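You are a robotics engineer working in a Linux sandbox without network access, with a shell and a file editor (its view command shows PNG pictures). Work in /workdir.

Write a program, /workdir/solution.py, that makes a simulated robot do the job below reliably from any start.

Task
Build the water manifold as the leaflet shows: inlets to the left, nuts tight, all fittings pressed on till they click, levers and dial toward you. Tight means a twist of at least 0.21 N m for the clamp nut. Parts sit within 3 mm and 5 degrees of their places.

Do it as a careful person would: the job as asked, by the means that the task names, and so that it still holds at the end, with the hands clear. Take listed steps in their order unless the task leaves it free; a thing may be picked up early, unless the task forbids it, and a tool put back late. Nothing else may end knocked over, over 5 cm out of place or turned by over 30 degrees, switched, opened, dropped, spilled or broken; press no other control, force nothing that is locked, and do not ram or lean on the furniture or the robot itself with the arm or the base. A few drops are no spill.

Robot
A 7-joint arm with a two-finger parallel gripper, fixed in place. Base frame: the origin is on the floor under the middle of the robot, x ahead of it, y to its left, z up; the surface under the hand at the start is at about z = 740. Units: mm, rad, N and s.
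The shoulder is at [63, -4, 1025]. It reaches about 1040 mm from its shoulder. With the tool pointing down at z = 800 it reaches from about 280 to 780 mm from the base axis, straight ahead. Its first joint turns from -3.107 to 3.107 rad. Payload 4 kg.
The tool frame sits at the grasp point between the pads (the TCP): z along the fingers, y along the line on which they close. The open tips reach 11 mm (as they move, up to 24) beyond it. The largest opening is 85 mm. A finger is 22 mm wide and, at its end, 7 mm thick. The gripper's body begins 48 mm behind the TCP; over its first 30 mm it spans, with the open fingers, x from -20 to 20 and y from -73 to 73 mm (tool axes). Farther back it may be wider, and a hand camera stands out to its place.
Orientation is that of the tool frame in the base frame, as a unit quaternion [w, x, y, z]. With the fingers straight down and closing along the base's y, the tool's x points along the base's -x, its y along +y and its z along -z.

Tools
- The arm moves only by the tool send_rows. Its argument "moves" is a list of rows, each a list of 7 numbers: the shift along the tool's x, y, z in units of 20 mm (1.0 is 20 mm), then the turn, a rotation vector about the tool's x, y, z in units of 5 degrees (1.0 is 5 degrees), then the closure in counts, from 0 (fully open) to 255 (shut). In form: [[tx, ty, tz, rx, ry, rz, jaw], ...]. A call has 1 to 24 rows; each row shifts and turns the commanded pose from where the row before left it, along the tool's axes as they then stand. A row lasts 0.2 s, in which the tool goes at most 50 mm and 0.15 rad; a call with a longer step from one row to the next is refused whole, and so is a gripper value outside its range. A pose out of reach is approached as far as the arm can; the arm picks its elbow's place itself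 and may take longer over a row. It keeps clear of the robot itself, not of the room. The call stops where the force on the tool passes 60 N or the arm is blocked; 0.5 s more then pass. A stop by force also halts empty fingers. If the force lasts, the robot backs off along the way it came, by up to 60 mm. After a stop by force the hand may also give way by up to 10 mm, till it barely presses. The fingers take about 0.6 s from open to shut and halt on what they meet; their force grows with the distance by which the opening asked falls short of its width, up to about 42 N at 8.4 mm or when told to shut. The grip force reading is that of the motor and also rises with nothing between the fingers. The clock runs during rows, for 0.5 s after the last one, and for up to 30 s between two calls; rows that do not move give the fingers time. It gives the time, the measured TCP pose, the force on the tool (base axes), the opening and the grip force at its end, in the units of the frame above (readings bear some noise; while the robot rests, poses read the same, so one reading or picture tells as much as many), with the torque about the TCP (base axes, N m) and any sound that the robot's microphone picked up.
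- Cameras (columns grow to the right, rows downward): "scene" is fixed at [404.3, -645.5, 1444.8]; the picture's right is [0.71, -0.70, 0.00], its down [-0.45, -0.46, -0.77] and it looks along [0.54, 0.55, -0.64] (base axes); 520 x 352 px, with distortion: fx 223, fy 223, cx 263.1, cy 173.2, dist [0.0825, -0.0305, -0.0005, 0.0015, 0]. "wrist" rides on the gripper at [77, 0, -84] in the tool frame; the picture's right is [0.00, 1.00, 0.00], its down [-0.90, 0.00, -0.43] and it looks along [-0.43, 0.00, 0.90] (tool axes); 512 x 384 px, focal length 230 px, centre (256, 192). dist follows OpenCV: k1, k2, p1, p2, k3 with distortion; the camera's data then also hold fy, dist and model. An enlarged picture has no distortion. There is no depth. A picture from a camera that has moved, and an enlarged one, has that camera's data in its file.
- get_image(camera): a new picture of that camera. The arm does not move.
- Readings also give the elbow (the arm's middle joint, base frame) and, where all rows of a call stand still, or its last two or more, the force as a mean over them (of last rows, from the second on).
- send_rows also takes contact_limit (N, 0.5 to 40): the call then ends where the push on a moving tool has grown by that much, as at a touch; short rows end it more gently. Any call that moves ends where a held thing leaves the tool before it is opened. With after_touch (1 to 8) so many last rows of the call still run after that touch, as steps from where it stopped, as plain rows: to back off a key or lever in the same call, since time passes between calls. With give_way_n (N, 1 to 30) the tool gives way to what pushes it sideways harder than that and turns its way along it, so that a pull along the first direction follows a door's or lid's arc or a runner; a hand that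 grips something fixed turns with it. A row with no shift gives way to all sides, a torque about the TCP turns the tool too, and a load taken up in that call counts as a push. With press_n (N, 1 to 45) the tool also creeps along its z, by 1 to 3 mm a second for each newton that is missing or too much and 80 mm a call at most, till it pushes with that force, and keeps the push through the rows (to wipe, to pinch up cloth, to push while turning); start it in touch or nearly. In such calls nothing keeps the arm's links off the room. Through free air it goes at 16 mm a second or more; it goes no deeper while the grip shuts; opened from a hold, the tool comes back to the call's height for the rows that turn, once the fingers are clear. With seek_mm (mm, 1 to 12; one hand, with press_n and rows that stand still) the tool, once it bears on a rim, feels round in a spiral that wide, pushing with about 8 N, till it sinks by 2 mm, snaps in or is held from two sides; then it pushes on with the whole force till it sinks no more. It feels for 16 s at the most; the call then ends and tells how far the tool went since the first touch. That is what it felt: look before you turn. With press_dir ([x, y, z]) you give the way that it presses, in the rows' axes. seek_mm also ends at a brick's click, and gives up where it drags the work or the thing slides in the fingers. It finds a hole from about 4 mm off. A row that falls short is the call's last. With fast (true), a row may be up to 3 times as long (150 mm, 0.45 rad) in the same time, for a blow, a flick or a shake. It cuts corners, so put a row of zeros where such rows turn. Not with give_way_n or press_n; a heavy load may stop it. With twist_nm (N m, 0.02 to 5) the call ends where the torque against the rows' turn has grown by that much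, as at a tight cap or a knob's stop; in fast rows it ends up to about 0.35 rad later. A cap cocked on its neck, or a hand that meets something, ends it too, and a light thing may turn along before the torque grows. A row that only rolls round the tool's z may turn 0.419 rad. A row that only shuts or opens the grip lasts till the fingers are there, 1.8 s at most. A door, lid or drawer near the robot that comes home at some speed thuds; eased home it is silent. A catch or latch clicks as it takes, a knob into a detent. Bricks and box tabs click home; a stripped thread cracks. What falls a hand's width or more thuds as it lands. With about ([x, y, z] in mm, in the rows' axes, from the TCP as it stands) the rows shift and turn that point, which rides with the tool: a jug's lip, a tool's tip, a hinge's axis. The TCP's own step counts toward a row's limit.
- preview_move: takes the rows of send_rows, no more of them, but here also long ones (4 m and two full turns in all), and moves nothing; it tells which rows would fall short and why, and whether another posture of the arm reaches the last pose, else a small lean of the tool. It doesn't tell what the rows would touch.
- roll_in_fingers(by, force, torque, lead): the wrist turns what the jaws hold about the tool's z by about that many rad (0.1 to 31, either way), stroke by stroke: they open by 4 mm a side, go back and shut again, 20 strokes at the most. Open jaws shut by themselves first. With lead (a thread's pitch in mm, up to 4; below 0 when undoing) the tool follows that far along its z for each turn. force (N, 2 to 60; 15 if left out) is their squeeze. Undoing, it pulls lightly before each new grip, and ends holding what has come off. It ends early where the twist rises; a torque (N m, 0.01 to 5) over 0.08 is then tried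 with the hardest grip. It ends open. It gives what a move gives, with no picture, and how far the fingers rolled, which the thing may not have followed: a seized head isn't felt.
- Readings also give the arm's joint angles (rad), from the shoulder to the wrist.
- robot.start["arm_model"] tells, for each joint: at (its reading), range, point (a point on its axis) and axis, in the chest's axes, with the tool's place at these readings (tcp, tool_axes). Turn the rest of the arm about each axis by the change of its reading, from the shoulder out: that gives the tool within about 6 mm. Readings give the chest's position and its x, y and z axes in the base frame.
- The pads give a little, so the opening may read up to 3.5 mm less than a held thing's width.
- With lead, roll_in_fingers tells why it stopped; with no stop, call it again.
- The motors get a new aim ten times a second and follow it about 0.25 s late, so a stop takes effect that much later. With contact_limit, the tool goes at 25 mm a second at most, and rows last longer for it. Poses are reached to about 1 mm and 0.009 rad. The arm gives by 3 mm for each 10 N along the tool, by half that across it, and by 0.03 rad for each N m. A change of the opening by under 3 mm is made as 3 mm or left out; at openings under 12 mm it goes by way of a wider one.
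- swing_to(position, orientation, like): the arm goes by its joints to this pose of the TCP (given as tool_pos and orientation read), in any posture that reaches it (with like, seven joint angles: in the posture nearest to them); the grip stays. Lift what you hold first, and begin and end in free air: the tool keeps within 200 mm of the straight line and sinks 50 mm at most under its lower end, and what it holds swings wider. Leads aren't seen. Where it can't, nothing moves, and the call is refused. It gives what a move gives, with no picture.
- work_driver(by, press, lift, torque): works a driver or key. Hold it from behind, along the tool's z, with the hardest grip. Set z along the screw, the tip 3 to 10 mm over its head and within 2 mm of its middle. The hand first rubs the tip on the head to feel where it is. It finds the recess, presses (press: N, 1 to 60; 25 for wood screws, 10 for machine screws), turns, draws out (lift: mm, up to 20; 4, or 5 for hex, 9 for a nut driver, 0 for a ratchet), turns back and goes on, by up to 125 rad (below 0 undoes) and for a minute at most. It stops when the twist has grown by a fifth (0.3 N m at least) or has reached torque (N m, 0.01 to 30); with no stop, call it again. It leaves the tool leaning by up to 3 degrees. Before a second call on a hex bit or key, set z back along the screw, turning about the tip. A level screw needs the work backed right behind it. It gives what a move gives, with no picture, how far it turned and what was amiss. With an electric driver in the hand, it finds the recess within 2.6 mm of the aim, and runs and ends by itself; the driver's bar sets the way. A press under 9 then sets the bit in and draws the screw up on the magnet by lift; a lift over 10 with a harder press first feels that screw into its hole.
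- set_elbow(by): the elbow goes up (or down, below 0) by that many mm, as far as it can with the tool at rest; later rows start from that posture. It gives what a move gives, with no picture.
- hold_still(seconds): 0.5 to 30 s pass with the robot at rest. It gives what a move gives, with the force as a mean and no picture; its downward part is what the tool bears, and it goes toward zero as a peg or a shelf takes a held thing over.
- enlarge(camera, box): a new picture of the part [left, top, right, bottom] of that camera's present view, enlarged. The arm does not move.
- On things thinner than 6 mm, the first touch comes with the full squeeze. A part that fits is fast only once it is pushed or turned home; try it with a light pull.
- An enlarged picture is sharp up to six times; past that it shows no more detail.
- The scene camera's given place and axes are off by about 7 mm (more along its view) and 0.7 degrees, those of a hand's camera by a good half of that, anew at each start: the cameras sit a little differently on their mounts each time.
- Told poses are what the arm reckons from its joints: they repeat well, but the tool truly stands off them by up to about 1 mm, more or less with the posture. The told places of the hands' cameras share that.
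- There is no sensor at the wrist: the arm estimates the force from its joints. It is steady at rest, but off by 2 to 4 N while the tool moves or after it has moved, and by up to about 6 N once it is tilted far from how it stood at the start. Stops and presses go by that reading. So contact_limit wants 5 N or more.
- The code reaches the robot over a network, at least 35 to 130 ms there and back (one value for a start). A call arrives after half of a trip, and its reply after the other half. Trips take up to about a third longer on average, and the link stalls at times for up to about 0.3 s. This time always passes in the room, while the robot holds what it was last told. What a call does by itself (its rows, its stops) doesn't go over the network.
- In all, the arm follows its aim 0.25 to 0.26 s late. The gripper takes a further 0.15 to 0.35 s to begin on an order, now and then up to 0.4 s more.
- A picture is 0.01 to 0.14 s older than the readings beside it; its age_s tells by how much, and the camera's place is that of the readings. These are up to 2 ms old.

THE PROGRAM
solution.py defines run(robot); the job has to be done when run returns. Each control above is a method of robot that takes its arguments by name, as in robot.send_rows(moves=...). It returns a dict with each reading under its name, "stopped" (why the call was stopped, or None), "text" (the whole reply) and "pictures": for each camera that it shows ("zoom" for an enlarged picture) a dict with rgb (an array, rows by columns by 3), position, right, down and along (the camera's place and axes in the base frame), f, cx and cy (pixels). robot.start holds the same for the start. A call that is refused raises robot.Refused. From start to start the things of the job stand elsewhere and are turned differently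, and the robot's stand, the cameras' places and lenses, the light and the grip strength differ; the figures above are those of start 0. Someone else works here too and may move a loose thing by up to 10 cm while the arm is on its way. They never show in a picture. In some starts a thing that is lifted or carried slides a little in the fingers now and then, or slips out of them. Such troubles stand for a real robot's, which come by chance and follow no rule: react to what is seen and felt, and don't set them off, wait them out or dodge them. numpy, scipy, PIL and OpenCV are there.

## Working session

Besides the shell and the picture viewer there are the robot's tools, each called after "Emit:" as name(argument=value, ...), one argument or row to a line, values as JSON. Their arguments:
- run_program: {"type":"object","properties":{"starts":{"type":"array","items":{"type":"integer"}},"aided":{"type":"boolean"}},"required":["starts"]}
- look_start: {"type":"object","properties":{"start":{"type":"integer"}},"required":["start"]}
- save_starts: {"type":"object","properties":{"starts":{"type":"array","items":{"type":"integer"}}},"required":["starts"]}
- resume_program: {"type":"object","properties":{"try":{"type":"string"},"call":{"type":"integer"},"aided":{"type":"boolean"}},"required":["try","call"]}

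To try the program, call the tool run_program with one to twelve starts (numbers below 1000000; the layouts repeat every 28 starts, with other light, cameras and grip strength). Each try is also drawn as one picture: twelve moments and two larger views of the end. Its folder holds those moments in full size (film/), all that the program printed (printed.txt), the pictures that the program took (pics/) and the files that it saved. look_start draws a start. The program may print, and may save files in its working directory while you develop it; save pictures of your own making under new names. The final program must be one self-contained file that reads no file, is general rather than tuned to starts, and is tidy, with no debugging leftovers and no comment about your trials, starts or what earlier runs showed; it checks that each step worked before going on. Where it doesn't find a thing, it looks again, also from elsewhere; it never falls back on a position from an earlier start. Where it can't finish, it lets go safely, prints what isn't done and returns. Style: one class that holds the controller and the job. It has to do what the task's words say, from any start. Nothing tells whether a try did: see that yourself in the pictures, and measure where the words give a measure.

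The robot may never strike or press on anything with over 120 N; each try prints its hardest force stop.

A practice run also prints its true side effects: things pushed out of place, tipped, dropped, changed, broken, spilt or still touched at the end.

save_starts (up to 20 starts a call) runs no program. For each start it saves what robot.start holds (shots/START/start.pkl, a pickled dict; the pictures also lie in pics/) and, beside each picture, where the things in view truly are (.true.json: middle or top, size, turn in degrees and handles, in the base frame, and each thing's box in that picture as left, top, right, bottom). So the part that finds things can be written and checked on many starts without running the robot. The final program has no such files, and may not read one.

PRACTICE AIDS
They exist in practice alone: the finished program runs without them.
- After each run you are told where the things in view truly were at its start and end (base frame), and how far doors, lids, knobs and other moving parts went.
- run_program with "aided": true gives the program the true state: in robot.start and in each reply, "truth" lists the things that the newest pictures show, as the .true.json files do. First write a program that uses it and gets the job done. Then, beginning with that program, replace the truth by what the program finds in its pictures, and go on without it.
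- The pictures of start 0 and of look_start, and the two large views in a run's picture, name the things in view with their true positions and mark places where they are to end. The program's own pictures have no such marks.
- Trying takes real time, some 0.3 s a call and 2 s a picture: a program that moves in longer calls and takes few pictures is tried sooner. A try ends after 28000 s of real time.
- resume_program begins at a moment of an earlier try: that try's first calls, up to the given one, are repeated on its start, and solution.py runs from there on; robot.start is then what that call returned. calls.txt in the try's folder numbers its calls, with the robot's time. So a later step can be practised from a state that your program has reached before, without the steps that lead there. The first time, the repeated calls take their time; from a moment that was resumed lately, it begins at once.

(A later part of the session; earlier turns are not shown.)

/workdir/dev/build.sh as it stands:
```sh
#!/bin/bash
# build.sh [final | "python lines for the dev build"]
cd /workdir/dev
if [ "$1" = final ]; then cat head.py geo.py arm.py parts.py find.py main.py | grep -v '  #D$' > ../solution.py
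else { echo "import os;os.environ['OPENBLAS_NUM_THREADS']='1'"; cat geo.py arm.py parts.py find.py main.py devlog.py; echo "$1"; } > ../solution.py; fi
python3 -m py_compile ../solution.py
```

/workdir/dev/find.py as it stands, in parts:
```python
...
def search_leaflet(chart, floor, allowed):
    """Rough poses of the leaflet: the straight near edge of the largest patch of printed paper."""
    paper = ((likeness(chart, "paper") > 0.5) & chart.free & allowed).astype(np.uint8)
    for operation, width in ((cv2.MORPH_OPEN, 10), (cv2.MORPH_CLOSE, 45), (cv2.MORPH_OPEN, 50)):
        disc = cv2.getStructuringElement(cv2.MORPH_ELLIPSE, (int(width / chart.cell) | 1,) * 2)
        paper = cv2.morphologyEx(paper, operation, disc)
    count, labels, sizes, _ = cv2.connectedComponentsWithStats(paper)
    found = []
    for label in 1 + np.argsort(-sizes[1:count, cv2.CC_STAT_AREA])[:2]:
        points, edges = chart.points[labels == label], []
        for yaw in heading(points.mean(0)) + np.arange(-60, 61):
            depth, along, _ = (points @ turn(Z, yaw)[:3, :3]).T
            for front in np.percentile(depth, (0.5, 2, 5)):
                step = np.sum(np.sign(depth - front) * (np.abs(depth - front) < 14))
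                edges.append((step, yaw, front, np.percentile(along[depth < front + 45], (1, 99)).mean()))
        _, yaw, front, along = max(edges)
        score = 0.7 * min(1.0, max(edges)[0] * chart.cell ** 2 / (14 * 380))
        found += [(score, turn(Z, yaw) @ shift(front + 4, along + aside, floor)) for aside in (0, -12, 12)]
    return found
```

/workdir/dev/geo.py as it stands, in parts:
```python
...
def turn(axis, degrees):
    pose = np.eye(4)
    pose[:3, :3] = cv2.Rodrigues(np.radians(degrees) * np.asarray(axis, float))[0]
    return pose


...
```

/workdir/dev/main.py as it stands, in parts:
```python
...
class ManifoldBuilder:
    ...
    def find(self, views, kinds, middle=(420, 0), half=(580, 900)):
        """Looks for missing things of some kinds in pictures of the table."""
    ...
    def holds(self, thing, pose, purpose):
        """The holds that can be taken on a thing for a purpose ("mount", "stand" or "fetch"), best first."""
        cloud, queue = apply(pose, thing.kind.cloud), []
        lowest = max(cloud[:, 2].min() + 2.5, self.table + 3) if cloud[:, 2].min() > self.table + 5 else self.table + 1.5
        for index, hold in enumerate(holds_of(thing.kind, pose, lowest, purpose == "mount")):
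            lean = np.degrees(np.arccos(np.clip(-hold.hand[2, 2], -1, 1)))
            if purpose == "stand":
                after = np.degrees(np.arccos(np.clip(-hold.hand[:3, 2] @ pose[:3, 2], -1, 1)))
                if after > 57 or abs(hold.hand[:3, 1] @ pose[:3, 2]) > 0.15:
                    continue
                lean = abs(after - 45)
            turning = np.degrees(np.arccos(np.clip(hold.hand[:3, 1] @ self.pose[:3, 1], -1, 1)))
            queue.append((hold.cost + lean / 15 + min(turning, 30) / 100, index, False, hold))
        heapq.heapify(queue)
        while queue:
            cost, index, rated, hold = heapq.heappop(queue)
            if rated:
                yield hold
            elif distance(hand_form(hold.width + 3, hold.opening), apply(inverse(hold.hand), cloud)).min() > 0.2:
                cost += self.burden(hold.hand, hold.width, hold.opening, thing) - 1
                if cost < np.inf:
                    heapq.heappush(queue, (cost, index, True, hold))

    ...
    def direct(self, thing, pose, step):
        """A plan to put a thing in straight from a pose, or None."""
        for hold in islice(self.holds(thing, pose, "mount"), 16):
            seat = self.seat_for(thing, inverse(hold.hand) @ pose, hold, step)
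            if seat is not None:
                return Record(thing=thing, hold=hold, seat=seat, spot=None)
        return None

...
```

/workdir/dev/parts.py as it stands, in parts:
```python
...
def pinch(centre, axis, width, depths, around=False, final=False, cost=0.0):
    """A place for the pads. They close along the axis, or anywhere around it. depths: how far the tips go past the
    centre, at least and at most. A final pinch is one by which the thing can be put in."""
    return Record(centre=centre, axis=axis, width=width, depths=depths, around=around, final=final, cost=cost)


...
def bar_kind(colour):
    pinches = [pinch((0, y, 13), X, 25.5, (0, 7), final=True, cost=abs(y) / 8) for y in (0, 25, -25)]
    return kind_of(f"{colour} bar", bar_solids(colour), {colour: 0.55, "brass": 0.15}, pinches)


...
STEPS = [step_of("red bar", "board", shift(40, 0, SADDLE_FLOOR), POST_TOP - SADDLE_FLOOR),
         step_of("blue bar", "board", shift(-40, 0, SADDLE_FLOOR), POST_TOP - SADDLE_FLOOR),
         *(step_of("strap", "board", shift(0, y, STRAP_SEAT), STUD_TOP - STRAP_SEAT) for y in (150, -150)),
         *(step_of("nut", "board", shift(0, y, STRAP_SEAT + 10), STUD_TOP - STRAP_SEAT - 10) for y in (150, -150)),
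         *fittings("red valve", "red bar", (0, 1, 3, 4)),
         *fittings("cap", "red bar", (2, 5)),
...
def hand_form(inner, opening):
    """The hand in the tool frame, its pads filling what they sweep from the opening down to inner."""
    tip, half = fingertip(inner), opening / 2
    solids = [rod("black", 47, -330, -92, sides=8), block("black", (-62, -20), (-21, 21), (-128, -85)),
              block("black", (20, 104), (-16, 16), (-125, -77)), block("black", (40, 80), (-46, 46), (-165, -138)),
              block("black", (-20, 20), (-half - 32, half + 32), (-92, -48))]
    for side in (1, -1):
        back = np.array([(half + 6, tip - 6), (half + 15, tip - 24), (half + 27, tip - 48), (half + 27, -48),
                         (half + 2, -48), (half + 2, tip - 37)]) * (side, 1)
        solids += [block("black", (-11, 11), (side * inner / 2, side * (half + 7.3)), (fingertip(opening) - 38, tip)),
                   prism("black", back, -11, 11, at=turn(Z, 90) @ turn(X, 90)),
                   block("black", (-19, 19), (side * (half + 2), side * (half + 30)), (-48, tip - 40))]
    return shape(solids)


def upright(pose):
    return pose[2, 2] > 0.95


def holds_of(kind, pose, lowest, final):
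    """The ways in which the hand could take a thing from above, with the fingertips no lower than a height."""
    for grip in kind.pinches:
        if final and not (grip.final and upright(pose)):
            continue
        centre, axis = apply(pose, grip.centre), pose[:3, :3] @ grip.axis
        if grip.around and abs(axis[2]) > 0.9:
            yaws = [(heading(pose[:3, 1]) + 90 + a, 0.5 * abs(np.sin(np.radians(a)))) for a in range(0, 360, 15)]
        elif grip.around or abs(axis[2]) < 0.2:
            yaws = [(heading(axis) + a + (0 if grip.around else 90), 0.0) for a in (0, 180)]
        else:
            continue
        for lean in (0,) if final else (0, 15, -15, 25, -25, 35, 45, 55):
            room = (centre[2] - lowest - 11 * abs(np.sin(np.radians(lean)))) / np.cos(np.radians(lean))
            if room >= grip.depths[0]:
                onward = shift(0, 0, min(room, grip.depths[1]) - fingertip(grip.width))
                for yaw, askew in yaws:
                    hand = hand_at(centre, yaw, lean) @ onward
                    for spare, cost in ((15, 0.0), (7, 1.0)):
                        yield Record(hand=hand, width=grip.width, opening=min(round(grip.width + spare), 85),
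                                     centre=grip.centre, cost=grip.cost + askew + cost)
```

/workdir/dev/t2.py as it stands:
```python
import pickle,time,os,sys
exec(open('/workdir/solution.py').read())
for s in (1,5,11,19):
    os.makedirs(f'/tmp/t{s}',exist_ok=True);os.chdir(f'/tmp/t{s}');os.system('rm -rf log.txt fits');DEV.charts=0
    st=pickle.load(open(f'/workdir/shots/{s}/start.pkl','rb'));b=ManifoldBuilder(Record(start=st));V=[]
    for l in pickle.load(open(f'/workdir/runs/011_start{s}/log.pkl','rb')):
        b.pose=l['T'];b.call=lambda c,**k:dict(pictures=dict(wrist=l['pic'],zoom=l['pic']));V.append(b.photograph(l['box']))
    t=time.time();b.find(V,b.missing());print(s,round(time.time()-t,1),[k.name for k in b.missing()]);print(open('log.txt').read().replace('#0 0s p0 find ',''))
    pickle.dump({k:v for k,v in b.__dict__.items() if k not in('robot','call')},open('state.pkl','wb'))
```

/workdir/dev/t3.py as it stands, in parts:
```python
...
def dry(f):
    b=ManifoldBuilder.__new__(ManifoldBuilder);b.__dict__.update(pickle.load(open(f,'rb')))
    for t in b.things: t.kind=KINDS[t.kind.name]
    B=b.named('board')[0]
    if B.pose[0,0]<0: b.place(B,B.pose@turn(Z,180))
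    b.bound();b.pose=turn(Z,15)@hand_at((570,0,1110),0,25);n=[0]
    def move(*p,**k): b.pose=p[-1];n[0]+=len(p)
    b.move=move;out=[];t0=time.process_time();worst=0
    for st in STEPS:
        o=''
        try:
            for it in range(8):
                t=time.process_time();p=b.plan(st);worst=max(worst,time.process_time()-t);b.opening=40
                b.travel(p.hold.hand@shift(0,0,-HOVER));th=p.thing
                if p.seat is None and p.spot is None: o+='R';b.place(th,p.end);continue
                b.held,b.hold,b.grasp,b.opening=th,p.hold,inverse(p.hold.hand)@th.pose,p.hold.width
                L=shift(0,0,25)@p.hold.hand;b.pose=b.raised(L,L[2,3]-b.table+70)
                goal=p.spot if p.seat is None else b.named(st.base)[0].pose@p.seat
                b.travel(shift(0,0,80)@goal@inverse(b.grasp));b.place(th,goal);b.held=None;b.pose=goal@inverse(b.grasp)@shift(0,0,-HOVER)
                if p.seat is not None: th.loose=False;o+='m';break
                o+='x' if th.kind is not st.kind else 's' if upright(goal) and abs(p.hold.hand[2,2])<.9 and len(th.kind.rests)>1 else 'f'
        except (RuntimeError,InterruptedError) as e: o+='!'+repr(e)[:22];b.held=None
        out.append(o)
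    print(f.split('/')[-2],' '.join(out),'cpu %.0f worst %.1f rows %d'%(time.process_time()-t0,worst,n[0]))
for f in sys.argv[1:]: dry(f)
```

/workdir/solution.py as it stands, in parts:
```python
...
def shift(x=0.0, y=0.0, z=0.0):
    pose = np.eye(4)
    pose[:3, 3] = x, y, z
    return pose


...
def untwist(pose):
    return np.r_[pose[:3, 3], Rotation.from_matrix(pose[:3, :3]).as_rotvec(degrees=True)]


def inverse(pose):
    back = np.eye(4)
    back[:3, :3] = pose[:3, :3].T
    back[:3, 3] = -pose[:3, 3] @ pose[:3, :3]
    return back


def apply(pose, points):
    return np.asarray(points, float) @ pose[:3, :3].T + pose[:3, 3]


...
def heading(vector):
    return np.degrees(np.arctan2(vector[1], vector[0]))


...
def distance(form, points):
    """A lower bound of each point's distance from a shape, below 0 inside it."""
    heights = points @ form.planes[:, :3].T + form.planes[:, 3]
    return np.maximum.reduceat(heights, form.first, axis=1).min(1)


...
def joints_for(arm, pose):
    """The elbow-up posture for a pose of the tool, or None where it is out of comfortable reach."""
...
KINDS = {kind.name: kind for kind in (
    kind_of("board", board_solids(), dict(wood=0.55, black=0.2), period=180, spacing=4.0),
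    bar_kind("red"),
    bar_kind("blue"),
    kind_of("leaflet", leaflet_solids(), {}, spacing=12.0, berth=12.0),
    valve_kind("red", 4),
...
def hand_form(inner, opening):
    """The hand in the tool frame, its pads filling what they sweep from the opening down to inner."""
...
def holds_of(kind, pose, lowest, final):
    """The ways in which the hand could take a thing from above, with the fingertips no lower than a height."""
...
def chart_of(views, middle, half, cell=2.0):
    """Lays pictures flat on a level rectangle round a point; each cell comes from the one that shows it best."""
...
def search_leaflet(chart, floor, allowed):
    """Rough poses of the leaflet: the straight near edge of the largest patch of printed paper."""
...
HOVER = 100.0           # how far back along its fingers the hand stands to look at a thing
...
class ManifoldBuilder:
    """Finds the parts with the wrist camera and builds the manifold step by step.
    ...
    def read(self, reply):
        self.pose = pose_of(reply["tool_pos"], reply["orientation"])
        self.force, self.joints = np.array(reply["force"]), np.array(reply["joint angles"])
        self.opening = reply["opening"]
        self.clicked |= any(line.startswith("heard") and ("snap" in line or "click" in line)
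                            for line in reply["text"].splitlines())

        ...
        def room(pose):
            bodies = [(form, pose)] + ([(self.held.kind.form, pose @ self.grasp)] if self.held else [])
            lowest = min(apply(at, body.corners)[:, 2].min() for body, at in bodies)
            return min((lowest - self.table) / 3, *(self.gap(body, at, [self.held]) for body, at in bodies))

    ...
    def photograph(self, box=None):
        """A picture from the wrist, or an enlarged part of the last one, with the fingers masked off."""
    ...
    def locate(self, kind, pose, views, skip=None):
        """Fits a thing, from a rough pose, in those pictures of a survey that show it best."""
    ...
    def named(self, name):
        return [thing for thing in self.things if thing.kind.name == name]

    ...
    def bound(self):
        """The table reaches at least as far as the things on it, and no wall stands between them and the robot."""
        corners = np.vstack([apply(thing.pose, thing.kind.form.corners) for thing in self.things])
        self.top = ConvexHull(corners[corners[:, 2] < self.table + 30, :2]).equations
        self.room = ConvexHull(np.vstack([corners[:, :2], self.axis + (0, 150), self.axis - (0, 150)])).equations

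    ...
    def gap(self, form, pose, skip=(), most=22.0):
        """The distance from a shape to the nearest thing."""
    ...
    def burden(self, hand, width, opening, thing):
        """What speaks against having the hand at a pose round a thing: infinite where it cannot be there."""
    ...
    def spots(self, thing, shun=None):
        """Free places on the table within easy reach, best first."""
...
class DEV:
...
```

View /tmp/a.png

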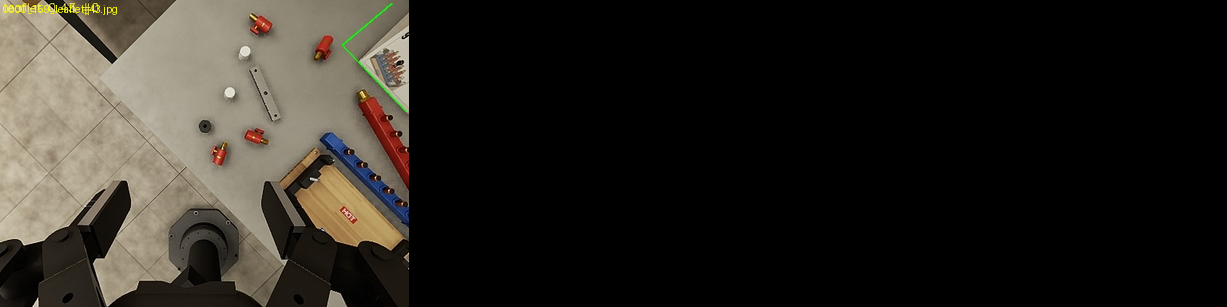

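```bash
cd /workdir; cat > /tmp/v.py <<'E'
import pickle,time,os,sys
exec(open('/workdir/solution.py').read());os.chdir('/tmp');DEV.draw=False
def load(f):
    b=ManifoldBuilder.__new__(ManifoldBuilder);b.__dict__.update(pickle.load(open(f,'rb')))
    for t in b.things: t.kind=KINDS[t.kind.name]
    b.bound();return b
b=load('/tmp/t5/state.pkl');t=b.named('red bar')[0];print(t.pose[:3,3],b.named('leaflet')[0].pose.round(2)[:3])
for h in list(holds_of(t.kind,t.pose,741.5,True))[:4]:
    f=hand_form(h.width,h.opening);c=apply(h.hand,f.corners)
    print(h.opening,distance(hand_form(h.width+3,h.opening),apply(inverse(h.hand),t.cloud)).min(),b.burden(h.hand,h.width,h.opening,t),b.gap(f,h.hand,[t]),b.gap(f,h.hand@shift(0,0,-100),[t]),joints_for(b.arm,h.hand))
s=11
st=pickle.load(open(f'/workdir/shots/{s}/start.pkl','rb'));b=ManifoldBuilder(Record(start=st));V=[]
for l in pickle.load(open(f'/workdir/runs/011_start{s}/log.pkl','rb')):
    b.pose=l['T'];b.call=lambda c,**k:dict(pictures=dict(wrist=l['pic'],zoom=l['pic']));V.append(b.photograph(l['box']))
ch=chart_of(V,(420,0,750),(580,900));print([(round(a,2),p[:2,3].round(),round(heading(p[:3,0]))) for a,p in search_leaflet(ch,740,np.linalg.norm(ch.points[...,:2]-(60,0),axis=2)<980)[:1]])
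print(load('/tmp/t11/state.pkl').named('red bar')[0].pose[:3,3])
for y in (60,90,105,120,150):
    p,f=b.locate(KINDS['leaflet'],shift(868,y,740),V);print(y,p[:3,3].round(),round(f,2),untwist(p)[3:].round(1))
E
python3 /tmp/v.py
```

```text
[625.91211649  21.0656716  739.99998793] [[ 9.8000e-01  1.6000e-01  1.0000e-01  7.1524e+02]
 [-1.6000e-01  9.9000e-01 -2.0000e-02  9.2930e+01]
 [-1.0000e-01  0.0000e+00  9.9000e-01  7.4000e+02]]
40 1.7499847627068448 inf 0.8999755956377271 22.0 [ 3.46612914e-02  8.99728405e-01  0.00000000e+00  1.38954071e+00
 -1.49483583e-04  8.52540165e-01  1.52888352e+00]
32 1.7499847627068448 inf 1.8131274382013771 22.0 [ 3.46612914e-02  8.99728405e-01  0.00000000e+00  1.38954071e+00
 -1.49483583e-04  8.52540165e-01  1.52888352e+00]
40 1.7499847627068448 inf 0.8999755956378408 22.0 [ 3.49746738e-02  9.00142533e-01  0.00000000e+00  1.38854967e+00
  9.86579388e-05  8.52795777e-01 -1.61318807e+00]
32 1.7499847627068448 inf 1.8131274382014908 22.0 [ 3.49746738e-02  9.00142533e-01  0.00000000e+00  1.38854967e+00
  9.86579388e-05  8.52795777e-01 -1.61318807e+00]
[(np.float64(0.53), array([860., 163.]), -1)]
[767.13332283  68.59321584 740.00000592]
60 [871.  64. 740.] 0.37 [-0.  -0.6 -0. ]
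90 [870.  99. 740.] 0.7 [-0.   2.8 -0.6]
105 [870.  99. 740.] 0.7 [ 0.   2.8 -0.6]
120 [870. 115. 740.] 0.56 [ 0.   1.  -0.6]
150 [870. 145. 740.] 0.44 [-0.   1.1 -0.6]
```

```bash
cd /workdir; python3 - <<'E'
p='/workdir/dev/find.py';s=open(p).read()
s=s.replace("(cv2.MORPH_CLOSE, 45)","(cv2.MORPH_CLOSE, 70)").replace('''        found += [(score, turn(Z, yaw) @ shift(front + 4, along + aside, floor)) for aside in (0, -12, 12)]
''','''        if score > 0.3:
            found += [(score, turn(Z, yaw) @ shift(front + 4, along + aside, floor)) for aside in range(-72, 73, 18)]
''')
open(p,'w').write(s)
p='/workdir/dev/parts.py';s=open(p).read()
s=s.replace('''    pinches = [pinch((0, y, 13), X, 25.5, (0, 7), final=True, cost=abs(y) / 8) for y in (0, 25, -25)]
''','''    pinches = [pinch((0, y, 13), X, 25.5, (-3, depth), final=True, cost=abs(y) / 8 + (4 - depth) / 6)
               for y in (0, 25, -25) for depth in (4, -1)]
''')
open(p,'w').write(s)
p='/workdir/dev/main.py';s=open(p).read()
s=s.replace('''islice(self.holds(thing, pose, "mount"), 16)''','''islice(self.holds(thing, pose, "mount"), 10 if thing.kind.period == 360 else 2)''')
open(p,'w').write(s)
E
dev/build.sh;python3 dev/t2.py | grep -E "^[0-9]|leaflet"|cut -c1-100;  timeout 400 python3 -u dev/t3.py /tmp/t{5,11,19}/state.pkl
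```

```text
1 9.5 ['cap']
leaflet ((0.61 0.83) (0.61 0.73) (0.61 0.59) (0.61 0.58) (0.61 0.52) (0.61 0.51) (0.61 0.49) (0.61 0
5 8.3 []
leaflet ((0.66 0.80) (0.66 0.80) (0.66 0.52) (0.66 0.52) (0.66 0.50) (0.66 0.48) (0.66 0.48) (0.66 0
11 8.9 []
leaflet ((0.70 0.70) (0.70 0.70) (0.70 0.57) (0.70 0.49) (0.70 0.43) (0.70 0.43) (0.70 0.42) (0.70 0
19 9.7 []
leaflet ((0.70 0.83) (0.70 0.83) (0.70 0.62) (0.70 0.58) (0.70 0.56) (0.70 0.54) (0.70 0.52) (0.70 0
t5 m m m fm m m fsm fsm fsm x!RuntimeError('no red v f!RuntimeError('no cap c m fsm fsm fsm fsm fsm ffffffff cpu 187 worst 79.8 rows 1252
```

```bash
cd /workdir; cat > dev/why.py <<'E'
import pickle,time,os,sys,collections
exec(open('/workdir/solution.py').read());os.chdir('/tmp');DEV.draw=False
def load(f):
    b=ManifoldBuilder.__new__(ManifoldBuilder);b.__dict__.update(pickle.load(open(f,'rb')))
    for t in b.things: t.kind=KINDS[t.kind.name]
    if b.top is None: b.bound()
    return b
def why(b,hand,w,o,t):
    hover=hand@shift(0,0,-HOVER);f=hand_form(w,o);c=apply(hand,f.corners)
    for n,p in (('ik',hand),('ikhover',hover),('iklift',shift(0,0,25)@hand)):
        if joints_for(b.arm,p) is None: return n
    if c[f.corners[:,2]<-40,2].min()-b.table<12: return 'body'
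    if np.max(c[:,:2]@b.room[:,:2].T+b.room[:,2])>115: return 'outside'
    for n,p,m in (('gap',hand,2),('gaphover',hover,12)):
        for x in b.things:
            if x is not t and b.gap(f,p,[y for y in b.things if y is not x])<m: return n+':'+x.kind.name
    return 'ok%.0f'%b.burden(hand,w,o,t)
def reasons(b,t,purpose):
    C=collections.Counter()
    for h in holds_of(t.kind,t.pose,b.table+1.5,purpose=='mount'):
        if purpose=='stand' and (-h.hand[:3,2]@t.pose[:3,2]<np.cos(np.radians(57)) or abs(h.hand[:3,1]@t.pose[:3,2])>.15): continue
        C['self' if distance(hand_form(h.width+3,h.opening),apply(inverse(h.hand),t.cloud)).min()<=.2 else why(b,h.hand,h.width,h.opening,t)]+=1
    return dict(C)
E
cat > /tmp/v.py <<'E'
exec(open('/workdir/dev/why.py').read())
b=load('/tmp/t5/state.pkl')
for t in b.things:
    if len(t.kind.rests)>1:
        print(t.kind.name,t.middle[:2].round(),round(heading(t.pose[:3,2])),reasons(b,t,'stand'))
t=b.named('red valve')[0];S=list(b.spots(t));print(np.array(S).tolist())
T=shift(*S[0],740)@t.kind.rests[1];h=next(b.holds(t,turn(Z,0)@shift(*S[0],740)@turn(Z,90)@t.kind.rests[1],'stand'));g=inverse(h.hand)@shift(*S[0],740)@turn(Z,90)@t.kind.rests[1]
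for s in S[:3]: print([why(b,shift(*s,740)@turn(Z,y)@inverse(g),h.width,h.opening,t) for y in range(0,360,30)])
E
python3 /tmp/v.py
```

```text
red valve [549. 333.] 6 {'ik': 6, 'self': 6}
red valve [523. 459.] 41 {'ik': 6, 'self': 6}
red valve [706. 384.] -87 {'gap:leaflet': 6, 'self': 6}
red valve [362. 107.] 77 {'ik': 6, 'self': 6}
blue valve [ 528. -297.] -87 {'ikhover': 2, 'ik': 4, 'self': 6}
blue valve [ 626. -189.] -25 {'ik': 6, 'self': 6}
blue valve [ 574. -434.] 31 {'ik': 6, 'self': 6}
blue valve [ 513. -216.] 64 {'gap:board': 6, 'self': 6}
blue valve [ 333. -106.] 46 {'ik': 6, 'self': 6}
gauge [ 708. -212.] 109 {'gap:red bar': 5, 'self': 3}
[[520, 340], [460, 360], [580, 320], [640, 300], [520, 280], [400, 340], [540, 400], [420, -200], [680, 220], [460, 420], [680, 140], [620, -280], [460, -340], [460, -280]]Traceback (most recent call last):
  File "/tmp/v.py", line 7, in <module>
    T=shift(*S[0],740)@t.kind.rests[1];h=next(b.holds(t,turn(Z,0)@shift(*S[0],740)@turn(Z,90)@t.kind.rests[1],'stand'));g=inverse(h.hand)@shift(*S[0],740)@turn(Z,90)@t.kind.rests[1]
                                         ~~~~^^^^^^^^^^^^^^^^^^^^^^^^^^^^^^^^^^^^^^^^^^^^^^^^^^^^^^^^^^^^^^^^^^^^^^^^^^
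StopIteration
```

```bash
cd /workdir; sed -i 's/if after > 57 or/if after > 67 or/' dev/main.py; sed -i 's/(0, 15, -15, 25, -25, 35, 45, 55)/(0, 15, -15, 25, -25, 35, -35, 45, 55)/' dev/parts.py; dev/build.sh
python3 - <<'E'
p='/workdir/dev/t3.py';s=open(p).read()
s=s.replace("exec(open('/workdir/solution.py').read());os.chdir('/tmp')","exec(open('/workdir/dev/why.py').read())")
s=s.replace("for it in range(8):","for it in range(5):").replace("        out.append(o)\n","""        out.append(o)
        if o[-1]!='m':
            pickle.dump({k:v for k,v in b.__dict__.items() if k!='move'},open('/tmp/fail_%s.pkl'%f.split('/')[-2],'wb'))
            for t in b.named(st.kind.name):
                if t.loose: print('  ',t.kind.name,t.middle.round(),round(heading(t.pose[:3,2 if not upright(t.pose) else 0])),[reasons(b,t,q) for q in ('mount','stand','fetch')])
            break
""")
open(p,'w').write(s)
E
timeout 500 python3 -u dev/t3.py /tmp/t{5,11,19}/state.pkl
```

```text
   red valve [580. 340. 751.] 120 [{}, {'gap:red valve': 4, 'outside': 2, 'ikhover': 2, 'self': 8}, {'self': 36, 'gap:red valve': 13, 'ok1': 8, 'ok2': 13, 'outside': 2, 'ikhover': 4, 'ok3': 6, 'gaphover:leaflet': 2, 'ik': 28}]
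   red valve [523. 459. 750.] 41 [{}, {'ik': 8, 'self': 8}, {'self': 36, 'ok3': 5, 'ik': 32, 'ok1': 2, 'gap:cap': 4, 'ikhover': 5, 'ok2': 6, 'gap:red valve': 10, 'ok4': 3, 'ok5': 1, 'outside': 8}]
   red valve [706. 384. 750.] -87 [{}, {'gap:leaflet': 8, 'self': 8}, {'self': 34, 'ik': 46, 'ok6': 1, 'ok3': 1, 'gap:leaflet': 15, 'ok2': 1, 'ok1': 2, 'gap:red valve': 12}]
   red valve [362. 107. 750.] 77 [{}, {'ik': 6, 'gap:board': 2, 'self': 8}, {'self': 36, 'gap:board': 36, 'ik': 40}]
t5 m m m fm m m fffff cpu 4 worst 0.5 rows 230
   red valve [580. 360. 751.] -150 [{}, {'ik': 8, 'self': 8}, {'self': 36, 'ik': 30, 'ok1': 8, 'ok3': 2, 'ikhover': 4, 'gap:board': 7, 'gap:red bar': 3, 'gap:cap': 8, 'gap:red valve': 4, 'ok2': 2, 'gaphover:red bar': 2, 'outside': 2, 'gaphover:board': 4}]
   red valve [748. 557. 751.] 100 [{}, {'ik': 8, 'self': 8}, {'self': 40, 'ik': 68, 'ok2': 1, 'ok3': 1, 'ok4': 2}]
   red valve [451. 399. 751.] 24 [{}, {'ik': 8, 'self': 8}, {'self': 38, 'ok3': 13, 'ik': 20, 'gap:cap': 2, 'ikhover': 4, 'ok1': 8, 'ok2': 10, 'ok4': 3, 'outside': 10, 'gaphover:strap': 2, 'gaphover:board': 2}]
t11 m m m fm m m sm fffff cpu 4 worst 0.4 rows 320
   cap [595. 398. 753.] 0 [{'ok3': 8, 'ik': 4, 'ok2': 8, 'ok1': 24, 'gap:leaflet': 4}, {'ok3': 26, 'ik': 180, 'ok2': 90, 'ok1': 75, 'gap:leaflet': 7, 'ikhover': 26, 'gap:red bar': 4, 'gap:board': 10, 'ok4': 6, 'gaphover:board': 2, 'ok6': 2, 'gap:strap': 2, 'gaphover:leaflet': 2}, {'ok3': 26, 'ik': 180, 'ok2': 90, 'ok1': 75, 'gap:leaflet': 7, 'ikhover': 26, 'gap:red bar': 4, 'gap:board': 10, 'ok4': 6, 'gaphover:board': 2, 'ok6': 2, 'gap:strap': 2, 'gaphover:leaflet': 2}]
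   cap [430. 500. 753.] 0 [{'ok2': 8, 'ok3': 8, 'ik': 4, 'ok1': 28}, {'ok2': 86, 'ok3': 50, 'ik': 138, 'ok1': 80, 'ikhover': 32, 'ok4': 16, 'ok5': 9, 'outside': 20, 'gaphover:blue bar': 1}, {'ok2': 86, 'ok3': 50, 'ik': 138, 'ok1': 80, 'ikhover': 32, 'ok4': 16, 'ok5': 9, 'outside': 20, 'gaphover:blue bar': 1}]
t19 m m m xRfm m m fm sm fsm ffm !RuntimeError('no cap c cpu 111 worst 0.3 rows 814
```

```bash
cd /workdir; sed -i 's/np.radians(57)/np.radians(67)/' dev/why.py; cat > /tmp/v.py <<'E'
exec(open('/workdir/dev/why.py').read())
b=load('/tmp/fail_t19.pkl');t=b.named('cap')[0];st=STEPS[10]
h=next(b.holds(t,t.pose,'mount'));g=inverse(h.hand)@t.pose;base=b.named('red bar')[0]
print([why(b,base.pose@st.seat@turn(Z,y)@inverse(g),h.width,33,t) for y in range(0,360,30)],g[:3,3])
print([(x.kind.name,(inverse(base.pose)@x.pose)[:3,3].round().tolist()) for x in b.named('red valve')])
for f in ('t5','t11'):
  b=load('/tmp/fail_%s.pkl'%f);t=[x for x in b.named('red valve') if x.loose][0]
  for h in islice(b.holds(t,t.pose,'stand'),1):
    g=inverse(h.hand)@t.pose;print(h.centre,untwist(g).round())
    for s in list(b.spots(t))[:4]: print(s,[why(b,shift(*s,740)@turn(Z,y)@inverse(g),h.width,h.opening,t)[:9] for y in range(0,360,30)])
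E
python3 /tmp/v.py
```

```text
['gap:red valve', 'gap:red valve', 'gap:red bar', 'gap:red valve', 'gap:red bar', 'gap:red valve', 'ik', 'ik', 'gap:red bar', 'gap:red valve', 'gap:red bar', 'gap:red valve'] [-8.20714945e-07 -3.78014477e-07  3.20723225e+01]
[('red valve', [0.0, 66.0, 29.0]), ('red valve', [0.0, -22.0, 29.0]), ('red valve', [0.0, -66.0, 29.0]), ('red valve', [0.0, 110.0, 29.0])]
(0, 0, 50) [ 45.   0.  43. 103. -74. -66.]
[580 340] ['body', 'ik', 'ik', 'ik', 'ik', 'ik', 'ik', 'body', 'body', 'ik', 'ik', 'body']
[480 340] ['body', 'ikhover', 'ik', 'ik', 'ik', 'ik', 'ik', 'body', 'body', 'ik', 'ik', 'body']
[640 260] ['body', 'ik', 'ik', 'ik', 'ik', 'ik', 'ik', 'body', 'ik', 'ik', 'ik', 'body']
[640 200] ['body', 'ik', 'ik', 'ik', 'ik', 'ik', 'ikhover', 'body', 'ik', 'ik', 'ik', 'body']
(0, 0, 50) [ 45.   0.  43. 103. -74. -66.]
[580 360] ['body', 'ik', 'ik', 'ik', 'ik', 'ik', 'ik', 'body', 'body', 'ik', 'ik', 'body']
[500 320] ['body', 'ikhover', 'ik', 'ik', 'ik', 'ik', 'ikhover', 'body', 'body', 'ik', 'ik', 'body']
[620 320] ['body', 'ik', 'ik', 'ik', 'ik', 'ik', 'ik', 'body', 'body', 'ik', 'ik', 'body']
[560 300] ['body', 'ik', 'ik', 'ik', 'ik', 'ik', 'ikhover', 'body', 'body', 'ik', 'ik', 'body']
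```

```bash
cd /workdir; cat > /tmp/v.py <<'E'
exec(open('/workdir/dev/why.py').read())
b=load('/tmp/fail_t19.pkl');t=b.named('cap')[0];st=STEPS[10]
h=next(b.holds(t,t.pose,'mount'));g=inverse(h.hand)@t.pose;base=b.named('red bar')[0];f=hand_form(25,33)
for y in (0,30,60,90):
    H=base.pose@st.seat@turn(Z,y)@inverse(g);P=apply(inverse(H),np.vstack([x.cloud for x in b.named('red valve')+[base]]))
    D=np.maximum.reduceat(P@f.planes[:,:3].T+f.planes[:,3],f.first,axis=1);print(round(heading(H[:3,0])),D.min(0).round(1),P[D.min(1).argmin()].round(1))
E
python3 /tmp/v.py
```

```text
0 [ 66.1  59.1  51.1 112.1  22.1   5.2  -0.   -8.    5.2   0.   -8. ] [ -1.  -38.5 -24.9]
30 [ 66.1  59.1  51.1 112.1  22.1   4.5  -0.   -3.4   4.5   0.   -3.4] [-15.6  38.1 -20.9]
60 [ 66.1  59.1  51.1 112.1  22.1   5.2  -0.   10.    5.2   0.    7.5] [-40.5  18.8 -25.9]
90 [ 66.1  59.1  51.1 112.1  22.1   5.2   7.1  13.8   5.2   0.   13.8] [ 39.7 -25.   11.9]
```

```bash
cd /workdir; python3 - <<'E'
p='/workdir/dev/parts.py';s=open(p).read()
s=s.replace('''        back = np.array([(half + 6, tip - 6), (half + 15, tip - 24), (half + 27, tip - 48), (half + 27, -48),
                         (half + 2, -48), (half + 2, tip - 37)]) * (side, 1)
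''','''        back = np.array([(half + 6, tip - 6), (half + 27, tip - 48), (half + 27, -48), (half + 2, -48),
                         (half + 2, tip - 6)]) * (side, 1)
''')
open(p,'w').write(s)
p='/workdir/dev/main.py';s=open(p).read()
s=s.replace('''                after = np.degrees(np.arccos(np.clip(-hold.hand[:3, 2] @ pose[:3, 2], -1, 1)))
                if after > 67 or abs(hold.hand[:3, 1] @ pose[:3, 2]) > 0.15:
                    continue
                lean = abs(after - 45)
''','''                stood = inverse(pose) @ hold.hand
                after = np.degrees(np.arccos(np.clip(-stood[2, 2], -1, 1)))
                if after > (67 if stood[2, 0] > 0 else 56) or abs(stood[2, 1]) > 0.15:
                    continue
                lean = abs(after - 45)
''')
open(p,'w').write(s)
p='/workdir/dev/t3.py';s=open(p).read()
s=s.replace("upright(goal) and abs(p.hold.hand[2,2])<.9 and len(th.kind.rests)>1","upright(goal) and not was").replace("th=p.thing\n","th=p.thing;was=upright(th.pose)\n")
open(p,'w').write(s)
E
dev/build.sh; timeout 500 python3 -u dev/t3.py /tmp/t{5,11,19}/state.pkl | cut -c1-400
```

```text
   red valve [520. 360. 751.] 0 [{}, {'ikhover': 8, 'ik': 8, 'ok3': 2, 'ok2': 2, 'self': 4}, {'self': 26, 'ok1': 19, 'ok3': 17, 'ikhover': 12, 'ik': 14, 'ok2': 12, 'ok4': 2, 'ok6': 2, 'gap:red bar': 4, 'gap:board': 4}]
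   red valve [362. 107. 750.] 77 [{}, {'gap:board': 12, 'ik': 8, 'self': 4}, {'self': 26, 'gap:board': 44, 'ik': 42}]
t5 m m m m m m sm fsm fffff cpu 5 worst 0.5 rows 319
   red valve [748. 557. 751.] 100 [{}, {'ik': 20, 'self': 4}, {'self': 28, 'ik': 80, 'ok2': 2, 'ok4': 2}]
   red valve [500. 360. 751.] 0 [{}, {'ikhover': 8, 'ik': 8, 'ok3': 2, 'ok2': 2, 'self': 4}, {'self': 26, 'ok1': 19, 'ok3': 17, 'ikhover': 12, 'ik': 16, 'ok2': 12, 'ok4': 2, 'gap:blue bar': 4, 'gap:board': 4}]
t11 m m m fm m m sm fsm fffff cpu 5 worst 0.9 rows 463
t19 m m m Rfm m m sm sm fsm fsm m m sm sm sm fsm fsm fsm cpu 5 worst 0.4 rows 1458
```

```bash
cd /workdir; ls dev; wc -l dev/*.py; cat dev/build.sh
```

```text
arm.py
base.py
build.sh
d1.py
d2.py
d3.py
devlog.py
dims.py
e1.py
e2.py
e3.py
e4.py
e5.py
exp.py
find.py
find_old.py
geo.py
lay.py
main.py
mont.py
parts.py
t1.py
t2.py
t3.py
tri.py
why.py
    62 dev/arm.py
    78 dev/base.py
    25 dev/d1.py
    63 dev/d2.py
    15 dev/d3.py
    43 dev/devlog.py
    42 dev/dims.py
    15 dev/e1.py
    33 dev/e2.py
     9 dev/e3.py
    20 dev/e4.py
    25 dev/e5.py
    43 dev/exp.py
   170 dev/find.py
   117 dev/find_old.py
   258 dev/geo.py
    30 dev/lay.py
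   863 dev/main.py
    13 dev/mont.py
   204 dev/parts.py
    35 dev/t1.py
     9 dev/t2.py
    32 dev/t3.py
    32 dev/tri.py
    23 dev/why.py
  2259 total
#!/bin/bash
# build.sh [final | "python lines for the dev build"]
cd /workdir/dev
if [ "$1" = final ]; then cat head.py geo.py arm.py parts.py find.py main.py | grep -v '  #D$' > ../solution.py
else { echo "import os;os.environ['OPENBLAS_NUM_THREADS']='1'"; cat geo.py arm.py parts.py find.py main.py devlog.py; echo "$1"; } > ../solution.py; fi
python3 -m py_compile ../solution.py
```

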